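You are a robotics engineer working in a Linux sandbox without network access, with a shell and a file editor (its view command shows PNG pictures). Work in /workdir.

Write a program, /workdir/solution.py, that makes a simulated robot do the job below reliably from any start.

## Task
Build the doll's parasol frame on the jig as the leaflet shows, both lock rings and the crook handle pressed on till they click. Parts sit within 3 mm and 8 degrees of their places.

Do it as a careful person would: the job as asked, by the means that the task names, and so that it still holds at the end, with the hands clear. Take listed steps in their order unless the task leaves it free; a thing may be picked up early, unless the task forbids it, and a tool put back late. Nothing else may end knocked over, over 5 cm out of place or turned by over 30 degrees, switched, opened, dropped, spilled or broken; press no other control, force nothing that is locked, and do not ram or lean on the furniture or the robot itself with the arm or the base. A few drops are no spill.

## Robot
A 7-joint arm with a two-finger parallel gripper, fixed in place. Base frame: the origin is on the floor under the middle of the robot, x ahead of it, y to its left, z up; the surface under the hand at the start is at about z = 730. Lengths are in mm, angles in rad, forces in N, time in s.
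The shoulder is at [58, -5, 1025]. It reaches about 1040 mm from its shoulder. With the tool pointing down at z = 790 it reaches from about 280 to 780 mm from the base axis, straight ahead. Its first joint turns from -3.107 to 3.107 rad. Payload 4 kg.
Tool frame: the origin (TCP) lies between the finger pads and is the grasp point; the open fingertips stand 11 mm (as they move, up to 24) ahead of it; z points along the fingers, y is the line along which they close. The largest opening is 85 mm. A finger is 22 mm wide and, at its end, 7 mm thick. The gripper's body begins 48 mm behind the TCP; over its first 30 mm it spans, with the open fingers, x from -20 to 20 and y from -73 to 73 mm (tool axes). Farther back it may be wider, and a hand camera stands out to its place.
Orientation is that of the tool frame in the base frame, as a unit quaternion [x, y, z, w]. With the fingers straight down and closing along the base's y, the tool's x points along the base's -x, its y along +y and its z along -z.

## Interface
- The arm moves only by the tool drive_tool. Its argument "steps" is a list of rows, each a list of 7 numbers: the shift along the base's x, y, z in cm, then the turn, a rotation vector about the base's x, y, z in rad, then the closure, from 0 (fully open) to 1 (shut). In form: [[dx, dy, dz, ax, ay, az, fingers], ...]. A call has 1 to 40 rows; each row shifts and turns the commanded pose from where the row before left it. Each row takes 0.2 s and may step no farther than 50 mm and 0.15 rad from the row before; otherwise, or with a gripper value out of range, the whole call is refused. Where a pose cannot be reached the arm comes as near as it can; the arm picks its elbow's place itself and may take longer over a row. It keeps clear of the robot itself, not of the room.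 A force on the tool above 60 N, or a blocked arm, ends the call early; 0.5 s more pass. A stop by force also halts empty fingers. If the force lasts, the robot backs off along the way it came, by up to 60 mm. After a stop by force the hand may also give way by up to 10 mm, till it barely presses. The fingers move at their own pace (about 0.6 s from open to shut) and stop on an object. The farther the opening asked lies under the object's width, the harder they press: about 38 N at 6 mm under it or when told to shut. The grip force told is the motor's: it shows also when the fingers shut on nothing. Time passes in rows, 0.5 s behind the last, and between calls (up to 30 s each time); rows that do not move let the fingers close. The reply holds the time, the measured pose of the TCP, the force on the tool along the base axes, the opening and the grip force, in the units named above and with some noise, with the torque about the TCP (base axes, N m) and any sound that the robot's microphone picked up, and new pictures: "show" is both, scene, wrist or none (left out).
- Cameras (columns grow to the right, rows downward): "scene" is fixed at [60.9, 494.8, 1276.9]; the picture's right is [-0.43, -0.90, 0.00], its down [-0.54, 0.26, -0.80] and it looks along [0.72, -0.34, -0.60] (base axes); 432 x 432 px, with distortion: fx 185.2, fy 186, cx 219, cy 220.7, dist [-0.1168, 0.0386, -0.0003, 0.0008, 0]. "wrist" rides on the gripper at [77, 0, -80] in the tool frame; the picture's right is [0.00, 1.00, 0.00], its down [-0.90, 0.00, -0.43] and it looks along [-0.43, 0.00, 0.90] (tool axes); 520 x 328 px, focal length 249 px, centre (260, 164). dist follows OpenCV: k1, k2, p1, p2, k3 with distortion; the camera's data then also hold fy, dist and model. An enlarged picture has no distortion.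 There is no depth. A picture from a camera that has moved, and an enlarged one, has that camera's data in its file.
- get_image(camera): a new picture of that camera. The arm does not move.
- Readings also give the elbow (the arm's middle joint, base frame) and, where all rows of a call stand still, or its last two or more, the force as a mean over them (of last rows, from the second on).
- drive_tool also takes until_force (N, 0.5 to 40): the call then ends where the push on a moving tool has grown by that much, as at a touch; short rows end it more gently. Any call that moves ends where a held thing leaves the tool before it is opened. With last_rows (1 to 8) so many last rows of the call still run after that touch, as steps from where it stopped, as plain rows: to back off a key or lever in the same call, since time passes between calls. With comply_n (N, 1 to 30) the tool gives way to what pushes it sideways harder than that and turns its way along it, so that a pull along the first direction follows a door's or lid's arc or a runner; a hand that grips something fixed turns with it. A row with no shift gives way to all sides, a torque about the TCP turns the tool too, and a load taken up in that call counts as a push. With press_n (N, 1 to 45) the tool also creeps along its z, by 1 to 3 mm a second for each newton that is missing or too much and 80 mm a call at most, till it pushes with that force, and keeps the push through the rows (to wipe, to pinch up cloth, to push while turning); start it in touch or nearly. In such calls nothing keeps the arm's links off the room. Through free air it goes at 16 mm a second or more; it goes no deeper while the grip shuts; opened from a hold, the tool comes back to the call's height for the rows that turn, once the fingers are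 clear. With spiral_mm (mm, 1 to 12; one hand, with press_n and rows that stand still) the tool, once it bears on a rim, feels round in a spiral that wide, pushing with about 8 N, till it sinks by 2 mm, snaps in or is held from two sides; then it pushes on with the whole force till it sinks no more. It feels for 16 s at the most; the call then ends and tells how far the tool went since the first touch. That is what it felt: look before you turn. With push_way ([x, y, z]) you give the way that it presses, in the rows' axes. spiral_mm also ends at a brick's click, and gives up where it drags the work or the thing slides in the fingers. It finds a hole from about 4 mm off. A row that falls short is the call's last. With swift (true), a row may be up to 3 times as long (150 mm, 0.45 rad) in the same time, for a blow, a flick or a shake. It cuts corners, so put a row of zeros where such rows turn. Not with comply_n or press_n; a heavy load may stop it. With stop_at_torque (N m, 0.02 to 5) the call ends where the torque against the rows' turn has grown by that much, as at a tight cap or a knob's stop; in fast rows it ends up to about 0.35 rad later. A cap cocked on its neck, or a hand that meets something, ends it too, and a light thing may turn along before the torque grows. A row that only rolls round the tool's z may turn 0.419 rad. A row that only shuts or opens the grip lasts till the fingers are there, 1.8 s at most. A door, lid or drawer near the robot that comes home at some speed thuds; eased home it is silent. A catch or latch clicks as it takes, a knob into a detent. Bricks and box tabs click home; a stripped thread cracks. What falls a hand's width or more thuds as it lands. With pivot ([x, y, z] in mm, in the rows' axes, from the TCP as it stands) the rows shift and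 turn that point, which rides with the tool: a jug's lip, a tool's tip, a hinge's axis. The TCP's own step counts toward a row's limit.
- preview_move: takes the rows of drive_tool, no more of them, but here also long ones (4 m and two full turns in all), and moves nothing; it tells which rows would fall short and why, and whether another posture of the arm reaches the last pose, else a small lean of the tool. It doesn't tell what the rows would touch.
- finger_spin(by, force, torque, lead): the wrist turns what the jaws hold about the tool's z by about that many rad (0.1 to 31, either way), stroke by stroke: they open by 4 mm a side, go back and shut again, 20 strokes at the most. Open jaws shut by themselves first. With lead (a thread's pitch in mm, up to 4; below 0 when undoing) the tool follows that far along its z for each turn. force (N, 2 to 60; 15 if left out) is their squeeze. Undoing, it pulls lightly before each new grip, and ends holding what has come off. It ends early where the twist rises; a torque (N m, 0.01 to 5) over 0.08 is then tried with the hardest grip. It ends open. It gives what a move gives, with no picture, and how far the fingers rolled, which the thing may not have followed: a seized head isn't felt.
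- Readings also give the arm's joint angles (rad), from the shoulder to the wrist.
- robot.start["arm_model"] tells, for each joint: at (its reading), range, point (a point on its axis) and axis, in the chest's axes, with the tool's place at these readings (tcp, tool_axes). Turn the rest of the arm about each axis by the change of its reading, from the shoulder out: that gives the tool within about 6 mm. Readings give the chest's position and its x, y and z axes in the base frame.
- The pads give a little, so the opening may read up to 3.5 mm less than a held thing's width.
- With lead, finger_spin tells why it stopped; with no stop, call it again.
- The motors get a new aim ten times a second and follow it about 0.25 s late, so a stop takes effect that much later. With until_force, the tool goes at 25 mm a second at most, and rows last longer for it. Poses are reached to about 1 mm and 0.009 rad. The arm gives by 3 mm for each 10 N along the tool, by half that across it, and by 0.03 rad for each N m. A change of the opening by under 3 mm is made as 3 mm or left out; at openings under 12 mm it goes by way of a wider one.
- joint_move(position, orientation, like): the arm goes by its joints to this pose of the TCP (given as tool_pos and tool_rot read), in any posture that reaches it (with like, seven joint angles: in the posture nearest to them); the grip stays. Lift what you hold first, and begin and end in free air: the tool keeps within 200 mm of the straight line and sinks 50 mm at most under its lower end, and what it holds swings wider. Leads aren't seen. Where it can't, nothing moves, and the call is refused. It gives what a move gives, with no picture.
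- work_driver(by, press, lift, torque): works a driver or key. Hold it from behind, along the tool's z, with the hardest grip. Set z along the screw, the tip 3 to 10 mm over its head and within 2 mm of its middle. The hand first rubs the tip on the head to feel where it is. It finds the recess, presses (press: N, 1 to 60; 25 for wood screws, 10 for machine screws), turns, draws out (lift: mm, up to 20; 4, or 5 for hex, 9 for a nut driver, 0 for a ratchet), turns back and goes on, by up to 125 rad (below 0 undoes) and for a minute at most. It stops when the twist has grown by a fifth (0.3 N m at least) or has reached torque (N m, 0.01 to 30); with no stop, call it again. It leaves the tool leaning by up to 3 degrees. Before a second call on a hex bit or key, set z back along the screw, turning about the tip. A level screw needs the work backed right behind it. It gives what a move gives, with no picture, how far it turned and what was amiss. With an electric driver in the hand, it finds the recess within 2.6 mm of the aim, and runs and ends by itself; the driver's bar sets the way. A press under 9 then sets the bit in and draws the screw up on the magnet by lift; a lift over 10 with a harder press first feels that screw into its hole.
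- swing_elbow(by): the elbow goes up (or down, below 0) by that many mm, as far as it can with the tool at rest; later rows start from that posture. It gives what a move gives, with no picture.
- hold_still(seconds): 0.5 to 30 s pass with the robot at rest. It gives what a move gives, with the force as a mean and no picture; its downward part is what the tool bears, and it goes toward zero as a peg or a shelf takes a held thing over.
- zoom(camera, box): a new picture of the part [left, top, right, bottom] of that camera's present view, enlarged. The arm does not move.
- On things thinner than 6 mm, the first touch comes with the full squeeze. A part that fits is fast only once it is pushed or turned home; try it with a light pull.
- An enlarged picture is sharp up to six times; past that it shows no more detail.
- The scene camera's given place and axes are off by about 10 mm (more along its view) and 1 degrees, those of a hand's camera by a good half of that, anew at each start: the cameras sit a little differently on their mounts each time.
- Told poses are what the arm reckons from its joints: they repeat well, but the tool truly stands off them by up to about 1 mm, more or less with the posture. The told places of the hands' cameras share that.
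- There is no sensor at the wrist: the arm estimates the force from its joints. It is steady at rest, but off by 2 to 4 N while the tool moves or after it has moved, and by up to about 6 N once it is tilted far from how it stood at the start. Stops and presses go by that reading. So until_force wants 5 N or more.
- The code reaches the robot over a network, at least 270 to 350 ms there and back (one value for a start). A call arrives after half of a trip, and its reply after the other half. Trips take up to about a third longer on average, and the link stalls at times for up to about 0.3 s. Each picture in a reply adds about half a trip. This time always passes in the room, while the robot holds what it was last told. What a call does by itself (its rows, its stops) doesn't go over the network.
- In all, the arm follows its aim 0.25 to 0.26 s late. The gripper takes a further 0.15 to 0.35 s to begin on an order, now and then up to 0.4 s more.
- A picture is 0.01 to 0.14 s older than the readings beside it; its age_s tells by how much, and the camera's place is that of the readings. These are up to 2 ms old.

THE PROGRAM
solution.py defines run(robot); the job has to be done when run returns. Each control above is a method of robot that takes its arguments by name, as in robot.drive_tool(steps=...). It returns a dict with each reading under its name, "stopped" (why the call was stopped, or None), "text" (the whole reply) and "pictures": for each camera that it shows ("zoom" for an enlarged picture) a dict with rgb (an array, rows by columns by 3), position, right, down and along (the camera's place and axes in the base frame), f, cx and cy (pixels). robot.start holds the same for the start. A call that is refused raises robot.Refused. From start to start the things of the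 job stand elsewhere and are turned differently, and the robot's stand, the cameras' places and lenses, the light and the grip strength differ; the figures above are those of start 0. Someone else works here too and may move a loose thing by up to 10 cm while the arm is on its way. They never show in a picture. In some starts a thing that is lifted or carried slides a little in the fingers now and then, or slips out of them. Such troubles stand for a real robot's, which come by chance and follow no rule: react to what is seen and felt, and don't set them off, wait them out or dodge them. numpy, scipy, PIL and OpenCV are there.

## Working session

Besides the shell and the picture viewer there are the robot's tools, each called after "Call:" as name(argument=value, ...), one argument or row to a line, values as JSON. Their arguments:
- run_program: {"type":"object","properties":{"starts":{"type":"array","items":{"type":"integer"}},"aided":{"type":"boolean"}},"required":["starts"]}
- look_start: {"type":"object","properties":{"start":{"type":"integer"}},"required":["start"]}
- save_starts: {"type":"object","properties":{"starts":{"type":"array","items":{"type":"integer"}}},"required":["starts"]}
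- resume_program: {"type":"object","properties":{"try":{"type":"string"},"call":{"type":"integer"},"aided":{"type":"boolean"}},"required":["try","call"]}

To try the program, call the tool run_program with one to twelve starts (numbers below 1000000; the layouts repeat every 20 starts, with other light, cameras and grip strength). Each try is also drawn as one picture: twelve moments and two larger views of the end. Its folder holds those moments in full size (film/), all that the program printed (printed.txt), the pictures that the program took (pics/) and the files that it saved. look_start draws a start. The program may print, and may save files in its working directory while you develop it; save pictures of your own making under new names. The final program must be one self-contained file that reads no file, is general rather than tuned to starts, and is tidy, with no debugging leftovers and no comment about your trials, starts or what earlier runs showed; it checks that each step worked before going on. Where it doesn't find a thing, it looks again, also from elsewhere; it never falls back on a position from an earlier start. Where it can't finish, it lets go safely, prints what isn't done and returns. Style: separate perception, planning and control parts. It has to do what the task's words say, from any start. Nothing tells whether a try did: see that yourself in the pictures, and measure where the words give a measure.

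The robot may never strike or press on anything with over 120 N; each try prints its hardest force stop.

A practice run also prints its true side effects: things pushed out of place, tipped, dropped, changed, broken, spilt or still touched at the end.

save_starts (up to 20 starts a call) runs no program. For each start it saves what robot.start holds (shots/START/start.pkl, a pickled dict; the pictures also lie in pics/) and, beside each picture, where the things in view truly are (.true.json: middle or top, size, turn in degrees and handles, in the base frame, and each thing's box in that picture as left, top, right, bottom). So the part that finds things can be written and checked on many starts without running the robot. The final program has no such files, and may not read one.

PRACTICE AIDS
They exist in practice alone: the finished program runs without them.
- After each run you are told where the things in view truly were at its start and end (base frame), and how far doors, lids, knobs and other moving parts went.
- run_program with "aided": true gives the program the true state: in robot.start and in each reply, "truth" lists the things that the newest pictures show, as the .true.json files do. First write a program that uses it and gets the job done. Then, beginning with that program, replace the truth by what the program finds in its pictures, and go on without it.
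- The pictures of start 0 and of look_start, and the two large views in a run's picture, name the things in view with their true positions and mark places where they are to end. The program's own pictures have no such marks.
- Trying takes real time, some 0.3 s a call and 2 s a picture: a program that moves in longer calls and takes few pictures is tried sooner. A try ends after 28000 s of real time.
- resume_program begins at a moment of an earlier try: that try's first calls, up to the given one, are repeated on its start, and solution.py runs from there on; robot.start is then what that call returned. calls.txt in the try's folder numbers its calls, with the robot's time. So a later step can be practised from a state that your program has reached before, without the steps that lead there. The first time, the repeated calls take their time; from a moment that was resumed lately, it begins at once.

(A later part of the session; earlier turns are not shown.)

```bash
cd /workdir && cat src/50_arm.py src/55_scout.py; cat dev/hooks.py dev/drops.py dev/ev.sh dev/ed.sh dev/ed.py dev/resume.py
```

```text
# ======================================================================================
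# Control: the arm, its gripper and its camera
# ======================================================================================

class Setback(Exception):
    """A step did not go as planned; it may be tried again."""


class Impasse(Exception):
    """The job can't go on."""


class Arm:
    def __init__(self, robot):
        self.robot = robot
        self.lens = Lens()
        self.asked_opening = MAX_OPENING
        self.sounds = []
        self._note(robot.start)
        self.aim = self.pose
        self.lens.note(self.pose, robot.start["pictures"]["wrist"])

    def _note(self, reply):
        self.reply = reply
        self.pose = shift(*reply["tool_pos"])
        self.pose[:3, :3] = Rotation.from_quat(reply["tool_rot"]).as_matrix()
        self.joints = np.array(reply["joint angles"], float)
        self.opening = float(reply["width"])
        self.sounds += [line for line in reply.get("text", "").splitlines() if line.startswith("heard")]

    def _call(self, control, **arguments):
        try:
            self._note(control(**arguments))
        except self.robot.Refused as refusal:
            raise Setback(f"the robot refused a move: {refusal}") from None

    @property
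    def clicked(self):
        return any("snap" in sound or "click" in sound for sound in self.sounds)

    def drive(self, path, **options):
        """Drives a row to each pose of the path. Returns why it stopped short, if it did."""
        closure = float(1 - self.asked_opening / MAX_OPENING)
        for first in range(0, len(path), 40):
            rows, last = [], self.aim
            for pose in path[first:first + 40]:
                turning = rotation_vector(pose[:3, :3] @ last[:3, :3].T)
                rows.append([*map(float, (pose[:3, 3] - last[:3, 3]) / 10), *map(float, turning), closure])
                last = pose
            self._call(self.robot.drive_tool, steps=rows, **options)
            if self.reply["stopped"] or "out of reach" in self.reply["text"]:
                self.aim = self.pose
                return self.reply["stopped"] or "out of reach"
            self.aim = last
        return None

    def move(self, goal, row_shift=ROW_SHIFT):
        """Goes straight to a pose through free air."""
        stopped = self.drive(stretch(self.aim, goal, row_shift))
        if stopped:
            raise Setback(f"the arm stopped on its way: {stopped}")

    def follow(self, route):
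        stopped = self.drive(route.first)
        if route.swap and not stopped:
            pose, like = route.swap
            quaternion = Rotation.from_matrix(pose[:3, :3]).as_quat()
            self._call(self.robot.joint_move, position=pose[:3, 3].tolist(), orientation=quaternion.tolist(), like=like.tolist())
            stopped = self.reply["stopped"]
            self.aim = self.pose if stopped else pose
            stopped = stopped or self.drive(route.last)
        if stopped:
            raise Setback(f"the arm stopped on its way: {stopped}")

    def centre_elbow(self, allowed):
        """Swings the elbow up if it stands farther out to a side than allowed."""
        if elbow_offset(*forward(self.joints[None])[::2])[0] > allowed:
            self._call(self.robot.swing_elbow, by=300)

    def ask_opening(self, opening):
        """Has the fingers go to this opening during the next rows."""
        self.asked_opening = min(opening, MAX_OPENING)

    def set_opening(self, opening):
        self.ask_opening(opening)
        self.drive([self.aim])

    def picture(self, points=None, margin=6.0):
        """A picture from the hand's camera, enlarged to show these points with a margin (mm) round them."""
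        box = None if points is None else self._box(np.atleast_2d(points), margin)
        reply = self.robot.get_image(camera="wrist") if box is None else self.robot.zoom(camera="wrist", box=box)
        picture = reply["pictures"]["wrist" if box is None else "zoom"]
        self.lens.note(self.pose, picture)
        view = View(picture, self.lens, self.opening)
        drift = twist_between(self.aim, view.tool)
        if norm(drift[:3]) < 3:
            self.aim = nudged(self.aim, 0.5 * drift)
        return view

    def _box(self, points, margin):
        whole = self.robot.start["pictures"]["wrist"]
        size = np.array(whole["rgb"].shape[1::-1], float)
        local = apply(inverse(self.aim @ self.lens.told @ self.lens.pose), points)
        depth = np.maximum(local[:, 2:], 30)
        pixels = [whole["cx"], whole["cy"]] + whole["f"] * local[:, :2] / depth
        low = np.clip((pixels - margin * whole["f"] / depth).min(0), 0, size)
        high = np.clip((pixels + margin * whole["f"] / depth).max(0), 0, size)
        share = max(((high - low) / size).max() / 1.1, 1 / 6.6)
        if share > 0.85:
            return None
        corner = np.clip((low + high - share * size) / 2, 0, (1 - share) * size)
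        return [int(value) for value in (*corner, *(corner + share * size))]


# ======================================================================================
# Control: looking round
# ======================================================================================

KIT = {NOTCH: 1, RUNNER: 1, CUP: 1, RING: 2, SLEEVE: 1, COLLAR: 1, CROOK: 1, RIB: 6, STRETCHER: 6}
WORKSPACE = (np.array([300.0, 200.0]), 850, 5)


class Scout:
    """Moves the hand's camera about, and keeps what is known of the things."""

    def __init__(self, arm):
        self.arm = arm
        self.fixtures, self.parts = {}, []
        self.chart = None
        self.done = {}

    @property
    def held(self):
        return next((part for part in self.parts if part.in_hand), None)

    @property
    def jig(self):
        return self.fixtures[JIG]

    def things(self, without=None):
        return [body for body in [*self.fixtures.values(), *self.parts] if body is not without and not body.in_hand]

    def carried(self):
        opening = self.arm.opening if self.held else max(self.arm.opening, self.arm.asked_opening)
        return hand_bodies(opening) + [self.held] * (self.held is not None)

    def travel(self, work):
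        """Goes round all known things to the first of these tool poses, in a posture fit for them all."""
        arm, obstacles = self.arm, Obstacles(self.things())
        for allowed, rise in ((130, 0), (30, 0), (30, 60)):
            clear = raised(way_out(arm.aim, obstacles, self.carried()), rise)
            if clear[2, 3] > arm.aim[2, 3] + 1:
                arm.move(clear, 10)
            arm.centre_elbow(allowed)
            route = plan_route(arm.aim, arm.joints, work, obstacles, self.carried())
            if route:
                return arm.follow(route)
        raise Setback("there is no free route")

    def look(self, points, distance, elevation, side=None, avoid=(), margin=6.0):
        """Goes to see the points from a free viewpoint."""
        points = np.atleast_2d(points)
        middle = (points.min(0) + points.max(0)) / 2
        pose = plan_view(middle, distance, elevation, Obstacles(self.things()), self.arm.joints, self.carried(), side, avoid)
        if pose is None:
            raise Setback("there is no free viewpoint")
        self.travel([pose])
        return self.arm.picture(points, margin)

    def look_round(self, points, distance, elevations, margin, shunned=()):
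        """Views of the points from different sides, and if possible not from the shunned ones."""
        views, middle = [], np.atleast_2d(points).mean(0)
        for elevation in elevations:
            taken = [bearing(view.eye - middle) for view in views]
            views.append(self.look(points, distance, elevation * DEG, avoid=[*taken, *shunned], margin=margin))
        return views

    def overview(self, attempt):
        """Charts the table from a fan of high viewpoints; each attempt has other ones."""
        if not self.held:
            self.arm.ask_opening(MAX_OPENING)
        wider, radius = 12 * (attempt % 4), (540, 470, 600)[attempt % 3]
        sides = np.arange(-42 - wider, 110 + wider, 25) * DEG
        if self.chart is not None and JIG in self.fixtures:
            table = self.chart.places[self.chart.table > 0]
            sides = [side for side in sides if norm(table - 600 * heading(side)[:2]).min() < 60]
        if bearing(self.arm.aim[:3, 3]) > np.mean(sides):
            sides = sides[::-1]
        views = []
        for side in sides:
            self.travel([shift(*(radius * heading(side) + (TABLE_Z + 420) * UP)) @ tool_axes(side + np.pi / 2, -25 * DEG)])
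            views.append(self.arm.picture())
        self.arm.lens.balance(views)
        self.chart = Chart(views, *WORKSPACE)

    def survey(self):
        """Finds the fixtures and all parts."""
        for attempt in range(4):
            self.overview(attempt)
            found = {fixture: self.chart.find_fixture(fixture) for fixture in FIXTURES}
            found = {fixture: Body(fixture.shape, pose) for fixture, (score, pose) in found.items() if score > FIXTURE_SCORE}
            if len(found) == len(FIXTURES) or (attempt and {JIG, BOARD, RACK} <= set(found)):
                break
        else:
            raise Impasse("the jig, the board or the rack is nowhere to be seen")
        self.fixtures, self.parts = found, []
        views = self.calibrate()
        for fixture in (BOARD, RACK):
            views.append(self.measure(fixture))
            self.parts += [Part(kind.shape, found[fixture].pose @ place, kind=kind) for kind, place in fixture.holds]
        if LEAFLET in found:
            found[LEAFLET].slack = (12, 20, 0, 0, 0, 0.04)
            fit(self.chart.views, [found[LEAFLET]], reach=10)
        self.jig.pose = self.jig.pose @ turn_z(SIXTH * round(wrap(yaw_of(found[BOARD].pose) - yaw_of(self.jig.pose)) / SIXTH))
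        self.chart = Chart(self.chart.views + views, *WORKSPACE)
        self.search(self.chart, 2)
        self.find_missing()

    def calibrate(self):
        """Finds the jig's exact pose, and how the camera truly sits on the hand."""
        self.jig.slack, lens_slack = (6, 6, 0, 0, 0, 0.04), [6, 6, 10, 0.012, 0.012, 0.012]
        fit(self.chart.views, [self.jig], reach=7, lens_slack=lens_slack, wobble=0.4)
        centre = apply(self.jig.pose, [0, 0, 110])
        views = [self.look(centre, distance, elevation * DEG, bearing(centre) + turned, margin=200)
                 for turned, distance, elevation in ((-2, 200, 52), (-0.9, 290, 62), (0.4, 190, 72), (1.9, 200, 48))]
        fit(views, [self.jig], reach=10, lens_slack=lens_slack, wobble=0.4)
        if self.jig.score < FIXTURE_SCORE:
            raise Setback("the jig doesn't look as it should")
        return views

    def measure(self, fixture):
        """Finds the exact pose of the board or the rack, and which way round it stands with its load of parts."""
        body = self.fixtures[fixture]
        slab = Body(Shape().prism(fixture.patch, 0, fixture.level), body.pose, (6, 6, 0, 0, 0, 0.04))
        fit(self.chart.views, [slab], self.things(body), 6)
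        loaded = Body(Shape().add(fixture.shape, np.eye(4)), slab.pose, (2, 2, 0, 0, 0, 0.01))
        for kind, place in fixture.holds:
            loaded.shape.add(kind.shape, place)
        view = self.look(apply(slab.pose, fixture.patch), 330, 80 * DEG, margin=50)
        best_fit([view], loaded, [slab.pose, slab.pose @ turn_z(np.pi)], self.things(body), 4)
        body.pose = loaded.pose
        return view

    def track_jig(self):
        """Looks at the jig and follows it, with all that is on it, if it has been pushed. Returns views lined up with it."""
        views = self.look_round(apply(self.jig.pose, [0, 0, 50]), 250, (68, 68), 150)
        others = [*self.things(self.jig), *filter(None, [self.held])]
        seen = Body(JIG.shape, self.jig.pose, (5, 5, 0, 0, 0, 0.04))
        fit(views, [seen], others, 8, wobble=0.3)
        if seen.score < FIXTURE_SCORE:
            pose = Chart(views, self.jig.pose[:3, 3], 330, 4).find_fixture(JIG)[1]
            seen.pose = pose @ turn_z(SIXTH * round(wrap(yaw_of(self.jig.pose) - yaw_of(pose)) / SIXTH))
            fit(views, [seen], others, 8, wobble=0.3)
        if seen.score < FIXTURE_SCORE:
            raise Setback("the jig isn't to be seen")
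        if np.max(np.divide(gap(seen.pose, self.jig.pose), (1.1, 0.008))) > 1:
            motion = seen.pose @ inverse(self.jig.pose)
            for body in (self.jig, *self.done.values()):
                body.pose = motion @ body.pose
        fit(views, [Body(JIG.shape, self.jig.pose)], others, 3, wobble=0.7)
        return views

    def missing(self):
        return [kind for kind, count in KIT.items() for _ in range(count - sum(part.kind is kind for part in self.parts))]

    def forget(self, part):
        self.parts.remove(part)
        self.done = {step: other for step, other in self.done.items() if other is not part}

    def find_missing(self, near=None):
        """Finds the parts whose places aren't known: first round a given place, then all over the table."""
        if near is not None and self.missing():
            near = np.r_[near[:2], TABLE_Z + 30]
            views = self.look_round(near, 270, (70, 66, 66), 300)
            self.review(views)
            self.search(Chart(views, near, 260, 3), 2, near)
        for attempt in range(3):
            if self.missing():
                self.overview(attempt + 1)
                self.search(self.chart, 2 + attempt, near)

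    def search(self, chart, tries, near=None):
        """Looks closely at the places where the chart shows the colours of missing parts."""
        for kind in self.missing():
            known = self.parts + [body for fixture, body in self.fixtures.items() if fixture is LEAFLET]
            masks = [view.uncovered(known) * self.chart.table_in(view) for view in chart.views]
            spots = chart.spots(kind, masks)
            if near is not None:
                spots.sort(key=lambda spot: -spot[0] / (1 + (norm(spot[1][:2] - near[:2]) / 300) ** 2))
            for _, place in spots[:tries]:
                if self.identify(kind, find_bar(kind, chart.views, masks, place) if isinstance(kind, Rod) else place[None]):
                    break

    def look_closely(self, kind, points, margin, count, earlier=()):
        """Close views of a part at these points (its middle, or a rod's two ends), from other sides than the earlier ones."""
        shunned = [bearing(view.eye - points.mean(0)) for view in earlier]
        if isinstance(kind, Rod):
            shunned += [bearing(points[0] - points[1]), bearing(points[1] - points[0])]
            return self.look_round(points, 150 + 0.6 * kind.radius, (60, 60)[:count], margin, shunned)
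        return self.look_round(points, 150 + 1.5 * kind.radius, (70, 60)[-count:], 1.3 * kind.radius + margin, shunned)

    def identify(self, kind, points):
        """Looks closely at these points; if such a part lies there, it is added to the known ones."""
        try:
            views = self.look_closely(kind, points, 22, 2)
            part = locate(kind, views, points.mean(0), self.things())
            if part:
                views += self.look_closely(kind, apply(part.pose, kind.marks), 16, 1, views)
                part = polish(part, views, self.things())
        except Setback:
            return False
        if part is None or any(other.kind is kind and apart(kind, part.pose, other.pose) < 3 for other in self.parts):
            return False
        self.parts.append(replace(part, stray=True))
        return True

    def unsecured(self):
        """The parts that a knock may shift: the loose ones, and the rods that no lock ring holds yet."""
        rings = sum(step.kind is RING for step in self.done)
        return [part for part in self.parts if part not in self.done.values() or part.kind in (RIB, STRETCHER)[rings:]]

    def shows(self, views, part, pose):
        """Whether the views show the part in this pose. Also gives the pose in which it fits them best."""
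        kind = part.kind
        seen = Part(part.shape, pose, slack_for(kind, (1, 1, 1.5, 0.02, 0.6 / kind.radius, 1.2 / kind.radius)), kind=kind)
        return judge(seen, views, self.things(part), 2) > kind.agreement and apart(kind, seen.pose, pose) < 3.5, seen.pose

    def review(self, views):
        """Looks closely at the unsecured parts that these views don't show where they are thought to be."""
        for part in self.unsecured():
            points = apply(part.pose, part.kind.paint[0][1])
            good = [view for view in views if view.scale_at(part.middle) > 0.7
                    and np.mean(view.frames(view.project(points)) & ~view.hidden(points, self.things(part))) > 0.6]
            if good and not self.shows(good, part, part.pose)[0]:
                self.recheck(part)

    def recheck(self, part):
        """Takes a part for loose if close views show it off its known pose, and for missing if they don't show it."""
        seen = polish(part, self.look_closely(part.kind, apply(part.pose, part.kind.marks), 16, 2), self.things(part))
        if seen is None or apart(part.kind, seen.pose, part.pose) > 3.5:
            self.forget(part)
            self.parts += [replace(seen, stray=True)] if seen else []


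# ---------------- dev hooks ----------------
import pickle, time, re, sys
np.set_printoptions(precision=2, suppress=True, linewidth=200)
_log = open('log.txt', 'a', buffering=1)
def dlog(*a): _log.write(' '.join(map(str, a)) + '\n')
def D6(a, b): return twist_between(a, b) * [1, 1, 1, 57.3, 57.3, 57.3]
class Spy:
    def __init__(s, robot): s._r = robot; s.n = 0; s.t = 0; s.truth = None
    def __getattr__(s, name):
        f = getattr(s._r, name)
        if name in ('start', 'Refused'): return f
        def g(**kw):
            r = f(**kw); s.n += 1
            s.truth = r.get('truth')
            if 'tool_pos' in r:
                known = ('time', 'tool_pos', 'tool_rot', 'force', 'moment', 'width', 'gripper_force', 'joint angles', 'elbow', 'chest', 'stopped in')
                extra = [l for l in r['text'].split('\n') if l and not l.startswith(known) and not l.startswith(('truth', 'joints allow', 'mean force'))]
                st = kw.get('steps'); s.t = r['time']
                top = ' up%.0f' % (10 * np.cumsum(np.array(st)[:, 2]).max()) if st else ''
                dlog('  #%d %.1fs %s%s%s %s pos %s F %s w %.1f %s %s' % (s.n, r['time'], name, len(st) if st else '', top, {k: v for k, v in kw.items() if k not in ('steps', 'position', 'orientation', 'like')} or '', np.array(r['tool_pos']), np.array(r['force']), r['width'], (r['stopped'] or '').split(';')[0], ' | '.join(extra)[:200]))
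            return r
        return g
_fit = fit; _nfit = [0]
def _name(b):
    if getattr(b, 'kind', None): return b.kind.name.replace(' ', '')
    return {id(f.shape): f.name.replace(' ', '') for f in [*FIXTURES, *KIT]}.get(id(b.shape), 'body')
def _draw(v, bodies, others):
    im = (255 * (v.rgb[..., ::-1] / 255.) ** 0.75).astype(np.uint8).copy()
    for b in bodies:
        pts, px, n = v.edge_samples(b, [*bodies, *others], 4)
        if not len(pts): continue
        w, s = v.steps(px, n, 3); ok = (s * np.exp(-0.5 * w ** 2)).max(1) > 0.3
        for p, o in zip(np.round(px).astype(int), ok): im[p[1], p[0]] = (0, 255, 0) if o else (255, 0, 255)
    return im
def _save(views, bodies, others, caller):
    for k, v in enumerate(views):
        cv2.imwrite('f%03d%s_%s_%s.jpg' % (_nfit[0], 'abcdefghijklmnop'[k] if len(views) > 1 else '', caller, _name(bodies[0])), _draw(v, bodies, [o for o in others if o not in bodies]), [1, 92])
def fit(views, bodies, others=(), *a, **kw):
    caller = sys._getframe(1).f_code.co_name
    before = [b.pose for b in bodies]; out = _fit(views, bodies, others, *a, **kw)
    if caller in ('best_fit', 'judge', 'follow_in_hand'): return out
    _nfit[0] += 1
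    dlog('fit%d %s' % (_nfit[0], caller), *['%s %.2f d %s' % (_name(b), b.score, D6(p, b.pose)) for b, p in zip(bodies, before)])
    if caller == 'sight': dlog('    in hand off grip', D6(inverse(BUILDER[0].grip.pose), bodies[0].pose))
    if kw.get('lens_slack') is not None: dlog('  lens', D6(np.eye(4), views[0].lens.pose), 'told', D6(NOMINAL_MOUNT, views[0].lens.told))
    _save(views, bodies, others, caller)
    return out
_judge = judge; _trials = []
def judge(part, views, others, reach):
    caller = sys._getframe(1).f_code.co_name; before = part.pose
    w = _judge(part, views, others, reach)
    if caller in ('best_trial', 'follow_up'): _trials.append((w, part)); return w
    if caller == 'shows': caller = sys._getframe(2).f_code.co_name
    _nfit[0] += 1
    dlog('fit%d %s %s worth %.2f edge %.2f d %s' % (_nfit[0], caller, _name(part), w, part.score, D6(before, part.pose)))
    if caller != 'review' or w < 0.7: _save(views, [part], others, caller)
    return w
_locate = locate
def locate(kind, views, place, others):
    _trials.clear(); t = time.process_time(); p = _locate(kind, views, place, others); _nfit[0] += 1
    _trials.sort(key=lambda t: -t[0]); b = p or _trials[0][1]
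    dlog('fit%d locate %s %s mid %s up %s cpu %.1f |' % (_nfit[0], kind.name, 'FOUND' if p else 'none', b.middle, b.pose[2, :3], time.process_time() - t), *['%.2f/%.2f/%.0f%s' % (w, t.score, apart(kind, t.pose, b.pose), '*' * (t is p)) for w, t in _trials[:6]])
    _save(views, [b], others, 'locate')
    return p
_follow_up = follow_up
def follow_up(part, view, others):
    _trials.clear(); before = part.pose; ok = _follow_up(part, view, others); _nfit[0] += 1
    dlog('fit%d take %s %s d %s |' % (_nfit[0], _name(part), ok, D6(before, part.pose)), *['%.2f' % w for w, t in _trials])
    _save([view], [part], others, 'take')
    return ok
_polish = polish
def polish(part, views, others):
    _trials.clear(); t = time.process_time(); p = _polish(part, views, others); _nfit[0] += 1
    _trials.sort(key=lambda t: -t[0]); b = p or _trials[0][1]
    dlog('fit%d polish %s %s mid %s up %s moved %.0f cpu %.1f |' % (_nfit[0], part.kind.name, 'FOUND' if p else 'none', b.middle, b.pose[2, :3], apart(b.kind, b.pose, part.pose), time.process_time() - t), *['%.2f/%.2f' % (w, t.score) for w, t in _trials[:1]], 'rival', *['%.2f/%.0f' % (w, apart(b.kind, t.pose, b.pose)) for w, t in _trials if apart(b.kind, t.pose, b.pose) > 3][:2])
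    _save(views, [b], others, 'polish')
    return p
_best_fit = best_fit
def best_fit(views, body, poses, others, reach):
    caller = sys._getframe(1).f_code.co_name
    T = _best_fit(views, body, poses, others, reach)
    dlog('  best %s %s %.2f d %s |' % (caller, _name(body), body.score, D6(poses[len(poses) // 2 if len(poses) > 9 else 0], body.pose)), *['%.2f' % t.score for t in T[:6]])
    return T
_picture = Arm.picture; _npic = [0]
def _pic(self, *a, **kw):
    aim = self.aim; v = _picture(self, *a, **kw); _npic[0] += 1
    dlog('  pic%d #%d zoom %.1f view-aim %s q %s' % (_npic[0], self.robot.n, v.focal / 249.1, v.tool[:3, 3] - aim[:3, 3], self.joints))
    B = BUILDER[0]; done = {id(p): LEAFLET_STEPS.index(s) for s, p in B.done.items()}
    state = [(_name(b), b.pose, b.in_hand, done.get(id(b))) for b in [*B.fixtures.values(), *B.parts]]
    cam = v.tool @ v.mount; L = self.lens
    pickle.dump(dict(png=cv2.imencode('.png', v.rgb)[1], f=v.focal, cx=v.centre[0], cy=v.centre[1], position=cam[:3, 3], right=cam[:3, 0], down=cam[:3, 1], along=cam[:3, 2], width=self.opening, lens=(L.pose, np.median(L.told_places, 0), L.table_tone), state=state, call=self.robot.n, truth=self.robot.truth, grip=B.grip and (B.grip.pose, B.grip.width, B.grip.play), asked=self.asked_opening), open('v%03d.pkl' % _npic[0], 'wb'))
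    return v
Arm.picture = _pic
BUILDER = [None]
_init = Builder.__init__
def _binit(self, arm):
    BUILDER[0] = self; arm.robot = Spy(arm.robot); _init(self, arm)
Builder.__init__ = _binit
def _wrap(cls, name, describe):
    f = getattr(cls, name)
    def g(self, *a, **kw):
        t = time.process_time(); d = describe(self, *a, **kw)
        if d is not None: dlog('>> %s %s' % (name, d))
        try: r = f(self, *a, **kw)
        except Exception as e:
            if not hasattr(e, 'told'): e.told = dlog('!! %s: %s' % (name, e if isinstance(e, (Setback, Impasse)) else __import__('traceback').format_exc()))
            raise
        if name in ('lower', 'press'): dlog('<< %s ended %.1f %s' % (name, r, self.arm.sounds))
        if name == 'advance': dlog('<< advance cpu %.1f' % (time.process_time() - t))
        return r
    setattr(cls, name, g)
def _grip(g): return 'w %.1f at %s z %s cost %.1f%s' % (g.width, g.pose[:3, 3].round(), g.pose[:3, 2], g.cost, ' askew' * bool(g.settled))
_wrap(Builder, 'advance', lambda s: '========== %d %s' % (LEAFLET_STEPS.index(s.left[0]), s.left[0].kind.name))
_wrap(Builder, 'take', lambda s, p, w, **k: '%s at %s up %s %s waycost %.1f%s' % (p.kind.name, p.middle.round(), p.pose[2, :3], _grip(w.grip), w.cost, ' EXIT %s' % w.exit[1].round() if len(w.exit) > 1 else ''))
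for _n in ('set_down', 'recover', 'overview', 'inspect', 'let_go', 'track_jig', 'recheck', 'push'): _wrap(Builder, _n, lambda s, *a, **k: '')
for _n in ('lower', 'press', 'put'): _wrap(Builder, _n, lambda s, *a, **k: None)
_wrap(Builder, 'release', lambda s, t, p: 'at %s up %s tool z %s' % (p[:3, 3].round(), p[2, :3], t[:3, 2]))
_wrap(Builder, 'identify', lambda s, k, p: '%s %s' % (k.name, p.round().tolist()))
_wrap(Builder, 'forget', lambda s, p: '%s %s' % (p.kind.name, p.middle.round()))
_print = print
def print(*a): dlog('PRINT', *a); _print(*[str(x).replace('Setback: ', '').replace('the arm stopped on its way: ', '')[:60] for x in a])


# ---------------- dev: deliberate drops ----------------
DROP_P = {"rib": 0.25, "stretcher": 0.3}; DROP_OTHER = 0.5; DROP_SEED = 1
_rng = [None]; _fresh = [False]
_take0 = Builder.take
def _take(self, part, way):
    _take0(self, part, way); _fresh[0] = True
Builder.take = _take
_follow0 = Arm.follow
def _follow(self, route):
    B = BUILDER[0]
    if _rng[0] is None: _rng[0] = np.random.default_rng([DROP_SEED, int(abs(B.arm.pose[0, 3]) * 1000)])
    fresh, _fresh[0] = _fresh[0], False
    if B.held and fresh and len(route.first) > 6 and not getattr(B.held.kind, 'dropped_last', 0) and _rng[0].random() < DROP_P.get(B.held.kind.name, DROP_OTHER):
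        k = int(_rng[0].integers(1, len(route.first) - 1)); B.held.kind.dropped_last = 2
        dlog('DROP %s row %d of %d at %s' % (B.held.kind.name, k, len(route.first), route.first[k][:3, 3].round())); _print('DROP', B.held.kind.name)
        rows, last = [], self.aim
        for i, pose in enumerate(route.first[:k + 3][:40]):
            rows.append([*map(float, (pose[:3, 3] - last[:3, 3]) / 10), *map(float, rotation_vector(pose[:3, :3] @ last[:3, :3].T)), 1.0 if i < k - 1 else float(1 - min(B.grip.width + 14, 85) / 85)]); last = pose
        self._note(self.robot.drive_tool(steps=rows + [[0] * 6 + [rows[-1][6]]] * (len(rows) < 39))); self.aim = last
        self.set_opening(0)
        raise Setback('dropped')
    if B.held and fresh: B.held.kind.dropped_last = max(getattr(B.held.kind, 'dropped_last', 0) - 1, 0)
    return _follow0(self, route)
Arm.follow = _follow
#!/bin/bash
# ev.sh run from to : key events with line numbers
grep -n "PRINT\|=====\|locate\|polish\|forget\|>> take\|>> release\|lower ended\|let_go\|DROP\|push\|overview\|recheck\|set_down\|Traceback\|held thing\|False" runs/$1/log.txt | awk -F: -v a=${2:-0} -v b=${3:-99999} '$1>=a && $1<=b' | sed 's/  */ /g; s/\[ /[/g; s/>> advance =========//; s/>> //; s/Setback: //; s/cpu [0-9.]* //; s/\. / /g; s/\.\]/]/g; s/-0 /0 /g' | grep -v "^[0-9]*:!!.*Setback\|^[0-9]*:!! [a-z_]*: [a-z]" | cut -c1-${W:-135}
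#!/bin/bash
# ed.sh < script : runs an edit script with the helpers
cd /workdir/dev && (echo "from ed import *"; cat) > /tmp/e.py && PYTHONPATH=/workdir/dev python3 /tmp/e.py
def sub(f,a,b):
    f='/workdir/'+f; s=open(f).read(); assert s.count(a)==1,(f,s.count(a),a); open(f,'w').write(s.replace(a,b))
def between(f,a,b,new):
    f='/workdir/'+f; s=open(f).read(); i=s.index(a); j=s.index(b,i) if b else len(s); open(f,'w').write(s[:i]+new+s[j:])
G,M,P,F,O,H,A,S,J=['src/'+n for n in ('00_geometry.py','10_models.py','20_fitting.py','30_finding.py','40_motion.py','45_handling.py','50_arm.py','55_scout.py','60_job.py')]
D='dev/hooks.py'


# ---------------- dev resume ----------------
import glob
_SH={f.name:f for f in FIXTURES}
_KI={k.name.replace(' ',''):k for k in KIT}
def _load(run,n):
    d=pickle.load(open('/workdir/runs/%s/v%03d.pkl'%(run,n),'rb')); d['rgb']=cv2.imdecode(d['png'],1); return d
def restore(robot,run,n,charts=11):
    d=_load(run,n)
    if 'wrist' not in robot.start.get('pictures',{}):
        robot.start.setdefault('pictures',{}).update(robot.get_image(camera='wrist')['pictures'])
    if 'tool_pos' not in robot.start or 'joint angles' not in robot.start:
        robot.start.update({k:v for k,v in robot.hold_still(seconds=0.5).items() if k!='pictures'})
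    B=Builder(Arm(robot)); L=B.arm.lens; L.pose,L.told_places,L.table_tone=d['lens'][0],[d['lens'][1]]*15,d['lens'][2]
    B.arm.asked_opening=d['asked']
    if d['grip']: B.grip=Grip(d['grip'][0],d['grip'][1],0,d['grip'][2])
    for a,p,h,pl in d['state']:
        if a in _SH: B.fixtures[_SH[a]]=Body(_SH[a].shape,p)
        else:
            B.parts.append(Part(_KI[a].shape,p,in_hand=h,kind=_KI[a]))
            if pl is not None: B.done[LEAFLET_STEPS[pl]]=B.parts[-1]
    B.chart=Chart([View(_load(run,k),L,85) for k in range(1,charts+1)],*WORKSPACE)
    B.survey=lambda:None
    return B
```

```bash
cd /workdir && W=170 dev/ev.sh 023_start6 325 820
```

```text
327:= 3 rib
328:take rib at [646 459 760] up [0 0 1] w 5.0 at [95 0 19] z [0.21 0 -0.98] cost 1.2 waycost 1.5
336:DROP rib row 9 of 13 at [692 230 814]
340:PRINT dropped
342:forget rib [-25 0 9]
366:fit62 locate rib FOUND mid [663.16 266.58 745.89] up [-0.18 -0.98 -0.13] | 1.12/0.84/0* 1.12/0.83/0 1.12/0.83/0 1.12/0.83/0 1.09/0.81/154 1.09/0.81/154
369:fit63 polish rib FOUND mid [663.16 266.62 745.92] up [-0.18 -0.98 -0.12] moved 0 | 1.11/0.82 rival 1.06/154 1.06/154
375:fit64 locate rib none mid [699.11 323.01 793.82] up [-0.8 0.52 0.31] | 0.30/0.19/0 0.29/0.17/3 0.26/0.14/18 0.26/0.14/15 0.24/0.15/28 0.23/0.13/24
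381:fit65 locate rib none mid [626.54 103.19 801.4 ] up [0.94 0.16 -0.3 ] | 0.40/0.25/0 0.37/0.26/24 0.36/0.22/3 0.30/0.19/8 0.29/0.19/24 0.25/0.19/13
382:overview 
398:fit66 locate rib none mid [676.06 -182.33 793.47] up [-0.84 0.19 -0.5 ] | 0.30/0.16/0 0.30/0.17/21 0.29/0.17/6 0.29/0.16/11 0.29/0.15/14 0.26/0.15/21
404:fit67 locate rib none mid [631.08 -188.66 793 ] up [0.78 -0.35 0.53] | 0.30/0.17/0 0.29/0.17/154 0.29/0.16/23 0.29/0.16/154 0.28/0.15/19 0.28/0.15/14
405:overview 
420:fit68 locate rib none mid [690.67 299.44 788.79] up [-0.76 0.62 -0.22] | 0.24/0.09/0 0.23/0.09/23 0.23/0.11/8 0.22/0.09/21 0.21/0.08/26 0.21/0.10/26
426:fit69 locate rib none mid [667.56 -94.33 783.24] up [-0.59 -0.49 0.65] | 0.22/0.09/0 0.19/0.08/10 0.18/0.07/7 0.18/0.08/14 0.18/0.08/8 0.18/0.08/22
432:fit70 locate rib none mid [640.05 292 787.17] up [-0.77 0.01 -0.64] | 0.29/0.15/0 0.29/0.14/24 0.27/0.13/15 0.24/0.13/18 0.24/0.11/18 0.24/0.14/9
433:overview 
447:fit71 locate rib none mid [610.1 -187.19 787.97] up [-0.71 0.55 0.45] | 0.20/0.16/0 0.19/0.11/18 0.16/0.15/3 0.16/0.12/7 0.15/0.13/24 0.14/0.11/5
453:fit72 locate rib none mid [667.52 -208.76 786.32] up [0.64 0.47 0.61] | 0.30/0.08/0 0.29/0.11/20 0.27/0.08/15 0.25/0.11/21 0.25/0.09/6 0.21/0.10/154
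459:fit73 locate rib none mid [650.4 332.86 790.95] up [-0.78 0.61 -0.13] | 0.26/0.17/0 0.23/0.13/3 0.17/0.08/21 0.17/0.09/8 0.16/0.10/21 0.15/0.12/6
465:fit74 locate rib none mid [574.4 296.55 810.21] up [-0.78 -0.33 0.53] | 0.30/0.16/0 0.27/0.12/22 0.26/0.12/15 0.24/0.15/20 0.23/0.14/17 0.22/0.13/7
466:= 3 rib
467:take rib at [663 267 746] up [-0.18 -0.98 -0.12] w 7.7 at [136 -25 0] z [0.21 0.98 0 ] cost 3.4 waycost 1.8
476:forget rib [665 267 747]
478:PRINT the rib doesn't sit in the fingers as it should
509:fit87 locate rib FOUND mid [664.31 266.2 745.79] up [-0.18 -0.97 -0.14] | 1.11/0.81/0* 1.11/0.81/0 1.11/0.81/0 1.05/0.77/154 1.05/0.77/154 1.05/0.77/154
512:fit88 polish rib FOUND mid [664.22 266.13 745.76] up [-0.18 -0.97 -0.15] moved 0 | 1.10/0.80 rival 1.04/154 1.04/154
518:fit89 locate rib none mid [657.85 -5.57 824.6 ] up [-0.65 -0.6 0.47] | 0.35/0.18/0 0.30/0.20/153 0.30/0.19/20 0.28/0.20/13 0.28/0.20/9 0.26/0.17/9
524:fit90 locate rib none mid [622.36 329.58 797.47] up [0.82 -0.45 0.35] | 0.25/0.17/0 0.22/0.19/16 0.21/0.18/6 0.20/0.16/22 0.20/0.17/153 0.19/0.16/16
525:overview 
540:fit91 locate rib none mid [658.74 288.81 791.1 ] up [0.78 -0.61 -0.14] | 0.31/0.14/0 0.27/0.12/11 0.26/0.13/4 0.25/0.14/11 0.23/0.10/153 0.21/0.12/24
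547:fit92 locate rib none mid [702.75 478.61 783.76] up [0.72 -0.02 -0.7 ] | 0.22/0.13/0 0.21/0.15/2 0.18/0.14/17 0.17/0.11/5 0.17/0.10/24 0.17/0.13/153
548:overview 
562:fit93 locate rib none mid [674.73 473.82 789.02] up [0.78 0.28 -0.56] | 0.37/0.30/0 0.32/0.27/22 0.32/0.25/17 0.31/0.26/3 0.30/0.23/17 0.29/0.23/25
568:fit94 locate rib none mid [687.38 396.52 799.04] up [-0.89 0.43 -0.12] | 0.24/0.20/0 0.21/0.16/6 0.19/0.13/13 0.18/0.14/9 0.18/0.15/16 0.17/0.14/11
575:fit95 locate rib none mid [676.41 441.75 788.57] up [-0.78 0.31 -0.55] | 0.18/0.14/0 0.18/0.14/2 0.16/0.14/14 0.16/0.12/153 0.16/0.11/16 0.16/0.11/154
576:overview 
593:fit96 locate rib none mid [732.2 332.94 803.64] up [-0.95 0.31 0.07] | 0.14/0.04/0 0.13/0.04/1 0.09/0.04/16 0.08/0.07/10 0.08/0.04/5 0.08/0.05/10
599:fit97 locate rib none mid [601.35 -245.32 798.84] up [-0.86 0.15 0.49] | 0.26/0.14/0 0.21/0.13/3 0.19/0.10/26 0.19/0.09/12 0.18/0.14/15 0.16/0.11/26
606:fit98 locate rib none mid [675.57 447.2 781.84] up [-0.7 0.19 -0.69] | 0.35/0.29/0 0.35/0.27/154 0.32/0.27/18 0.31/0.26/157 0.26/0.19/153 0.24/0.16/154
612:fit99 locate rib none mid [615.05 -211.98 786.06] up [0.71 0.7 -0.12] | 0.27/0.13/0 0.22/0.09/5 0.22/0.08/13 0.22/0.09/6 0.22/0.08/11 0.22/0.09/19
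613:= 3 rib
614:take rib at [664 266 746] up [-0.18 -0.97 -0.15] w 7.7 at [136 -25 0] z [0.21 0.98 0 ] cost 3.4 waycost 2.0
622:set_down 
623: #415 1183.1s drive_tool40 up60 pos [575.7 -261.7 860 ] F [1.8 2.4 -0.6] w 0.0 stopped in row 40: the held thing left the tool 
625:PRINT the arm stopped on its way: stopped in row 40: the held thing left the tool; the commanded pose is now the measured one
627:forget rib [-67 -4 11]
638:recheck 
643:fit104 polish sleeve FOUND mid [631.62 -123.01 752.58] up [0.02 -0.02 1 ] moved 1 | 0.83/0.54 rival
645:recheck 
650:fit106 polish collar FOUND mid [701.64 -122.98 751.28] up [0.01 0 1 ] moved 1 | 1.07/0.73 rival 0.65/4 0.60/4
661:fit112 locate rib FOUND mid [542.83 -216.95 760.44] up [0 0.99 0.12] | 1.02/0.80/0* 0.99/0.77/154 0.98/0.76/154 0.98/0.76/154 0.72/0.53/15 0.72/0.52/154
664:fit113 polish rib FOUND mid [542.8 -217.03 760.51] up [0 0.99 0.13] moved 0 | 1.04/0.81 rival 0.99/154 0.99/154
670:fit114 locate rib none mid [520.03 -204.36 783.1 ] up [0.63 0.24 0.74] | 0.26/0.11/0 0.26/0.12/156 0.26/0.13/153 0.25/0.12/11 0.25/0.11/15 0.25/0.11/155
676:fit115 locate rib none mid [431.12 -149.48 802.37] up [-0.94 0.32 -0.11] | 0.14/0.13/0 0.14/0.13/13 0.14/0.13/13 0.12/0.10/15 0.12/0.10/8 0.11/0.08/24
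677:overview 
694:fit116 locate rib none mid [675.65 -231.44 788.37] up [0.76 0.57 -0.32] | 0.25/0.22/0 0.24/0.21/15 0.23/0.20/10 0.23/0.21/19 0.23/0.21/5 0.22/0.21/11
700:fit117 locate rib none mid [631.91 -161.04 788.5 ] up [-0.69 0.23 0.69] | 0.33/0.17/0 0.30/0.14/11 0.30/0.14/12 0.29/0.16/5 0.28/0.12/20 0.26/0.12/17
701:overview 
716:fit118 locate rib none mid [628.06 -196.16 789.1 ] up [0.78 0.45 -0.45] | 0.34/0.18/0 0.33/0.19/4 0.33/0.18/3 0.32/0.17/25 0.32/0.17/8 0.30/0.16/19
722:fit119 locate rib none mid [630.51 -125.37 794.14] up [0.84 -0.46 -0.31] | 0.24/0.16/0 0.24/0.17/7 0.23/0.11/19 0.22/0.14/5 0.22/0.16/153 0.19/0.13/153
728:fit120 locate rib none mid [489.58 -30.82 782.4 ] up [0.63 -0.73 0.26] | 0.12/0.10/0 0.11/0.08/15 0.10/0.07/12 0.10/0.08/153 0.10/0.07/16 0.09/0.07/153
729:overview 
745:fit121 locate rib none mid [638.52 -234.56 792.06] up [0.76 0.42 0.49] | 0.44/0.37/0 0.36/0.25/19 0.33/0.20/156 0.32/0.22/156 0.31/0.28/157 0.30/0.22/158
752:fit122 locate rib none mid [663.18 -223.02 787.57] up [0.73 0.66 -0.17] | 0.28/0.13/0 0.27/0.12/12 0.27/0.21/4 0.27/0.13/19 0.26/0.13/20 0.26/0.12/7
758:fit123 locate rib none mid [639.46 -173.47 781.55] up [-0.69 -0.21 -0.69] | 0.23/0.09/0 0.23/0.09/3 0.23/0.08/24 0.22/0.09/16 0.22/0.07/24 0.22/0.08/1
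764:fit124 locate rib none mid [598.55 -180.37 784.51] up [0.62 -0.42 0.67] | 0.43/0.17/0 0.41/0.19/3 0.40/0.21/157 0.39/0.20/7 0.38/0.19/6 0.36/0.16/160
765:= 3 rib
766:take rib at [543 -217 761] up [0 0.99 0.13] w 8.3 at [136 19 3] z [0.21 -0.97 -0.13] cost 2.5 askew waycost 0.3
774:set_down 
782:<< lower ended -2.1 []
783:release at [582 -320 739] up [0 1 0] tool z [0.1 -0.18 -0.98]
787:forget rib [615 -385 739]
793:fit127 locate rib none mid [613.59 -388.26 790.37] up [-0.81 0.07 -0.58] | 0.20/0.14/0 0.19/0.13/22 0.19/0.11/8 0.18/0.12/23 0.18/0.11/4 0.18/0.11/154
795:PRINT the rib isn't where it was set down
815:fit133 locate rib none mid [602.83 -357.75 790.46] up [-0.79 -0.02 -0.62] | 0.41/0.34/0 0.39/0.32/12 0.38/0.34/16 0.37/0.29/155 0.37/0.30/15 0.37/0.32/10
```

```bash
cd /workdir && W=170 dev/ev.sh 023_start6 0 330; sed -n 336,365p runs/023_start6/log.txt | cut -c1-200
```

```text
1:overview 
43:fit6 locate notch FOUND mid [766.85 -219.6 747.95] up [0.16 0.2 0.97] | 1.07/0.75/0* 1.07/0.75/0 1.06/0.75/0 0.69/0.41/44 0.68/0.35/43 0.63/0.30/44
47:fit7 polish notch FOUND mid [766.74 -219.42 748.01] up [0.16 0.2 0.97] moved 0 | 1.02/0.69 rival 0.63/43 0.62/7
53:fit8 locate runner FOUND mid [429.22 -194.92 758.25] up [0.22 0.19 0.96] | 1.06/0.75/0* 1.06/0.74/0 1.06/0.74/0 1.06/0.74/0 1.02/0.71/0 0.53/0.26/43
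56:fit9 polish runner FOUND mid [429.24 -194.91 758.25] up [0.22 0.19 0.96] moved 0 | 1.06/0.75 rival 0.71/10 0.70/10
62:fit10 locate tip cup FOUND mid [483.3 -307.05 736.63] up [0.01 0.01 1 ] | 0.95/0.67/0* 0.95/0.66/0 0.95/0.66/0 0.94/0.66/0 0.93/0.66/0 0.72/0.40/33
65:fit11 polish tip cup FOUND mid [483.37 -306.95 736.57] up [0 0 1] moved 0 | 0.98/0.70 rival 0.72/33
66:= 0 notch
67:take notch at [767 -219 748] up [0.16 0.2 0.97] w 21.0 at [7 0 42] z [-0.62 0 -0.79] cost 1.8 waycost 0.6
75:DROP notch row 15 of 26 at [701 -86 979]
79:PRINT dropped
81:forget notch [12 0 28]
108:fit21 locate notch FOUND mid [709.27 -82.34 753.43] up [0.01 -0.01 1 ] | 0.97/0.65/0* 0.97/0.65/0 0.73/0.41/45 0.68/0.39/44 0.68/0.37/44 0.67/0.36/44
112:fit22 polish notch FOUND mid [709.32 -82.54 753.76] up [0 -0.01 1 ] moved 0 | 0.96/0.64 rival 0.58/10 0.57/10
113:= 0 notch
114:take notch at [709 -83 754] up [0 -0.01 1 ] w 21.0 at [7 0 42] z [-0.62 0 -0.79] cost 1.8 waycost 0.3
130:<< lower ended 0.2 []
131:release at [601 120 764] up [0 0 1] tool z [-0.01 -0.61 -0.79]
138:= 1 rib
139:take rib at [625 359 760] up [0 0 1] w 5.0 at [54 0 18] z [-0.14 0 -0.99] cost 0.0 waycost 0.8
147:DROP rib row 13 of 30 at [445 220 813]
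151:PRINT dropped
153:forget rib [21 0 11]
183:fit38 locate rib none mid [592.34 -84.78 790.62] up [0.74 -0.18 0.65] | 0.37/0.19/0 0.37/0.19/153 0.36/0.19/155 0.33/0.10/16 0.31/0.16/155 0.28/0.12/157
189:fit39 locate rib none mid [529.62 368.28 789.83] up [-0.74 0.62 0.26] | 0.25/0.12/0 0.25/0.11/21 0.25/0.12/5 0.25/0.11/17 0.25/0.12/2 0.22/0.10/24
190:overview 
206:fit40 locate rib none mid [550.14 -127.95 786.03] up [-0.62 0.74 -0.24] | 0.31/0.13/0 0.31/0.13/20 0.31/0.12/8 0.31/0.12/17 0.30/0.12/19 0.29/0.11/19
213:fit41 locate rib none mid [589.49 -207.66 786.54] up [0.68 0.43 0.59] | 0.30/0.17/0 0.29/0.18/20 0.26/0.15/14 0.24/0.14/8 0.24/0.15/154 0.22/0.14/154
214:overview 
228:fit42 locate rib none mid [676.74 463.31 789.01] up [0.73 0.65 0.21] | 0.34/0.29/0 0.31/0.25/153 0.30/0.25/6 0.29/0.25/7 0.28/0.26/155 0.27/0.23/154
235:fit43 locate rib none mid [718.87 483.18 785.35] up [-0.71 -0.7 -0.13] | 0.23/0.15/0 0.22/0.14/7 0.19/0.17/18 0.19/0.16/5 0.18/0.15/13 0.16/0.10/9
241:fit44 locate rib none mid [463.06 348.79 787.3 ] up [0.7 0.47 0.54] | 0.25/0.08/0 0.24/0.10/10 0.23/0.06/8 0.22/0.05/6 0.20/0.09/18 0.20/0.08/17
242:overview 
259:fit45 locate rib none mid [632.2 -152.33 784.8 ] up [-0.7 -0.32 -0.64] | 0.27/0.16/0 0.26/0.12/154 0.24/0.14/17 0.23/0.13/21 0.23/0.11/14 0.22/0.11/153
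265:fit46 locate rib none mid [728.55 484.06 785.7 ] up [0.67 0.49 0.55] | 0.28/0.25/0 0.25/0.23/23 0.21/0.19/8 0.21/0.18/16 0.20/0.15/16 0.17/0.15/7
272:fit47 locate rib none mid [632.32 -223.03 791.51] up [0.75 0.41 0.51] | 0.28/0.13/0 0.28/0.12/23 0.28/0.13/2 0.28/0.13/11 0.27/0.12/16 0.26/0.11/15
278:fit48 locate rib none mid [491.38 -94.08 775.39] up [-0.54 -0.74 0.4 ] | 0.33/0.18/0 0.32/0.17/16 0.31/0.17/15 0.30/0.15/1 0.29/0.14/13 0.28/0.13/10
279:= 1 rib
280:take rib at [632 392 760] up [0 0 1] w 5.0 at [52 0 17] z [-0.07 0 -1 ] cost 0.0 waycost 0.8
295:<< lower ended 0.5 []
296:release at [601 104 774] up [-0.01 0 1 ] tool z [0.01 0.07 -1 ]
303:= 2 rib
304:take rib at [639 425 760] up [0 0 1] w 5.0 at [50 0 17] z [0 0 -1] cost 0.0 waycost 0.9
319:<< lower ended 0.6 []
320:release at [615 112 774] up [-0.01 0 1 ] tool z [0 0.01 -1 ]
327:= 3 rib
328:take rib at [646 459 760] up [0 0 1] w 5.0 at [95 0 19] z [0.21 0 -0.98] cost 1.2 waycost 1.5
DROP rib row 9 of 13 at [692. 230. 814.]
  #219 588.2s drive_tool13 up1  pos [695.3 186.5 815.5] F [ 2.6  0.3 -1.4] w 18.7  
  #220 589.7s drive_tool1 up0  pos [695.3 186.7 815.4] F [ 2.5  0.3 -1.5] w 0.0  
!! put: dropped
PRINT Setback: dropped
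>> recover 
>> forget rib [-25.   0.   9.]
  #221 591.6s drive_tool5 up30  pos [695.8 186.6 845.4] F [ 2.1  0.1 -1.7] w 0.0  
>> track_jig 
  #222 595.4s drive_tool13 up92  pos [588.5 167.1 936.7] F [ 1.8 -0.4 -0.9] w 0.0  
  pic84 #223 zoom 1.3 view-aim [ 0.15 -0.31  0.17] q [ 0.33  0.77 -0.38  1.21  0.64  1.41  1.03]
  #224 605.1s drive_tool39 up34  pos [566.2  85.6 936. ] F [ 1.2  0.3 -0.1] w 0.0  
  pic85 #225 zoom 1.3 view-aim [-1.12 -1.48 -0.13] q [ 0.14  0.42  0.2   1.8  -0.57  0.74 -1.93]
fit56 track_jig jig 0.72 d [-0.22  0.    0.    0.    0.    0.02]
fit57 track_jig jig 0.73 d [0. 0. 0. 0. 0. 0.]
  #226 609.9s drive_tool11 up34  pos [669.  172.7 942.1] F [ 1.4  0.3 -2.1] w 0.0  
  pic86 #227 zoom 1.0 view-aim [-0.41 -0.24  0.49] q [ 0.48  0.81  0.51  1.04 -0.41  1.28 -2.65]
  #228 614.2s drive_tool14 up-0  pos [685.3 158.2 940.4] F [1.2 0.2 0.3] w 0.0  
  pic87 #229 zoom 1.0 view-aim [-0.34 -0.65 -0.41] q [ 0.2   0.97  0.13  0.65 -0.26  1.59 -1.17]
  #230 620.9s drive_tool25 up0  pos [664.3 194.1 941.2] F [ 3.2  1.1 -1.6] w 0.0  
  pic88 #231 zoom 1.0 view-aim [-1.13  0.28  0.23] q [ 0.33  0.86 -0.17  0.89  0.3   1.39  1.6 ]
fit58 review rib worth 1.04 edge 0.80 d [ 0.29  1.34  1.37 -3.12  0.17 -0.23]
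fit59 review rib worth 0.98 edge 0.78 d [ 0.76  0.61 -0.11 -2.75  0.01 -0.16]
fit60 review rib worth 0.95 edge 0.70 d [-1.2   0.74  1.    0.8   0.17  0.16]
fit61 review rib worth 0.99 edge 0.72 d [-1.07  0.43  1.25  1.04 -0.04 -0.01]
>> identify rib [[735.0, 294.0, 731.0], [597.0, 235.0, 763.0]]
  #232 624.1s drive_tool4 up-13  pos [664.5 267.1 861.3] F [ 1.   0.5 -1.7] w 0.0  
  pic89 #233 zoom 2.2 view-aim [-0.77  0.11 -0.22] q [ 0.5   1.01 -0.11  0.85  0.38  1.31  1.43]
  #234 632.8s drive_tool33 up0  pos [667.  264.1 862.2] F [ 2.   0.5 -1.1] w 0.0  
  pic90 #235 zoom 2.3 view-aim [ 0.09 -0.    0.62] q [ 0.36  1.07  0.25  0.73 -0.49  1.46 -1.2 ]
```

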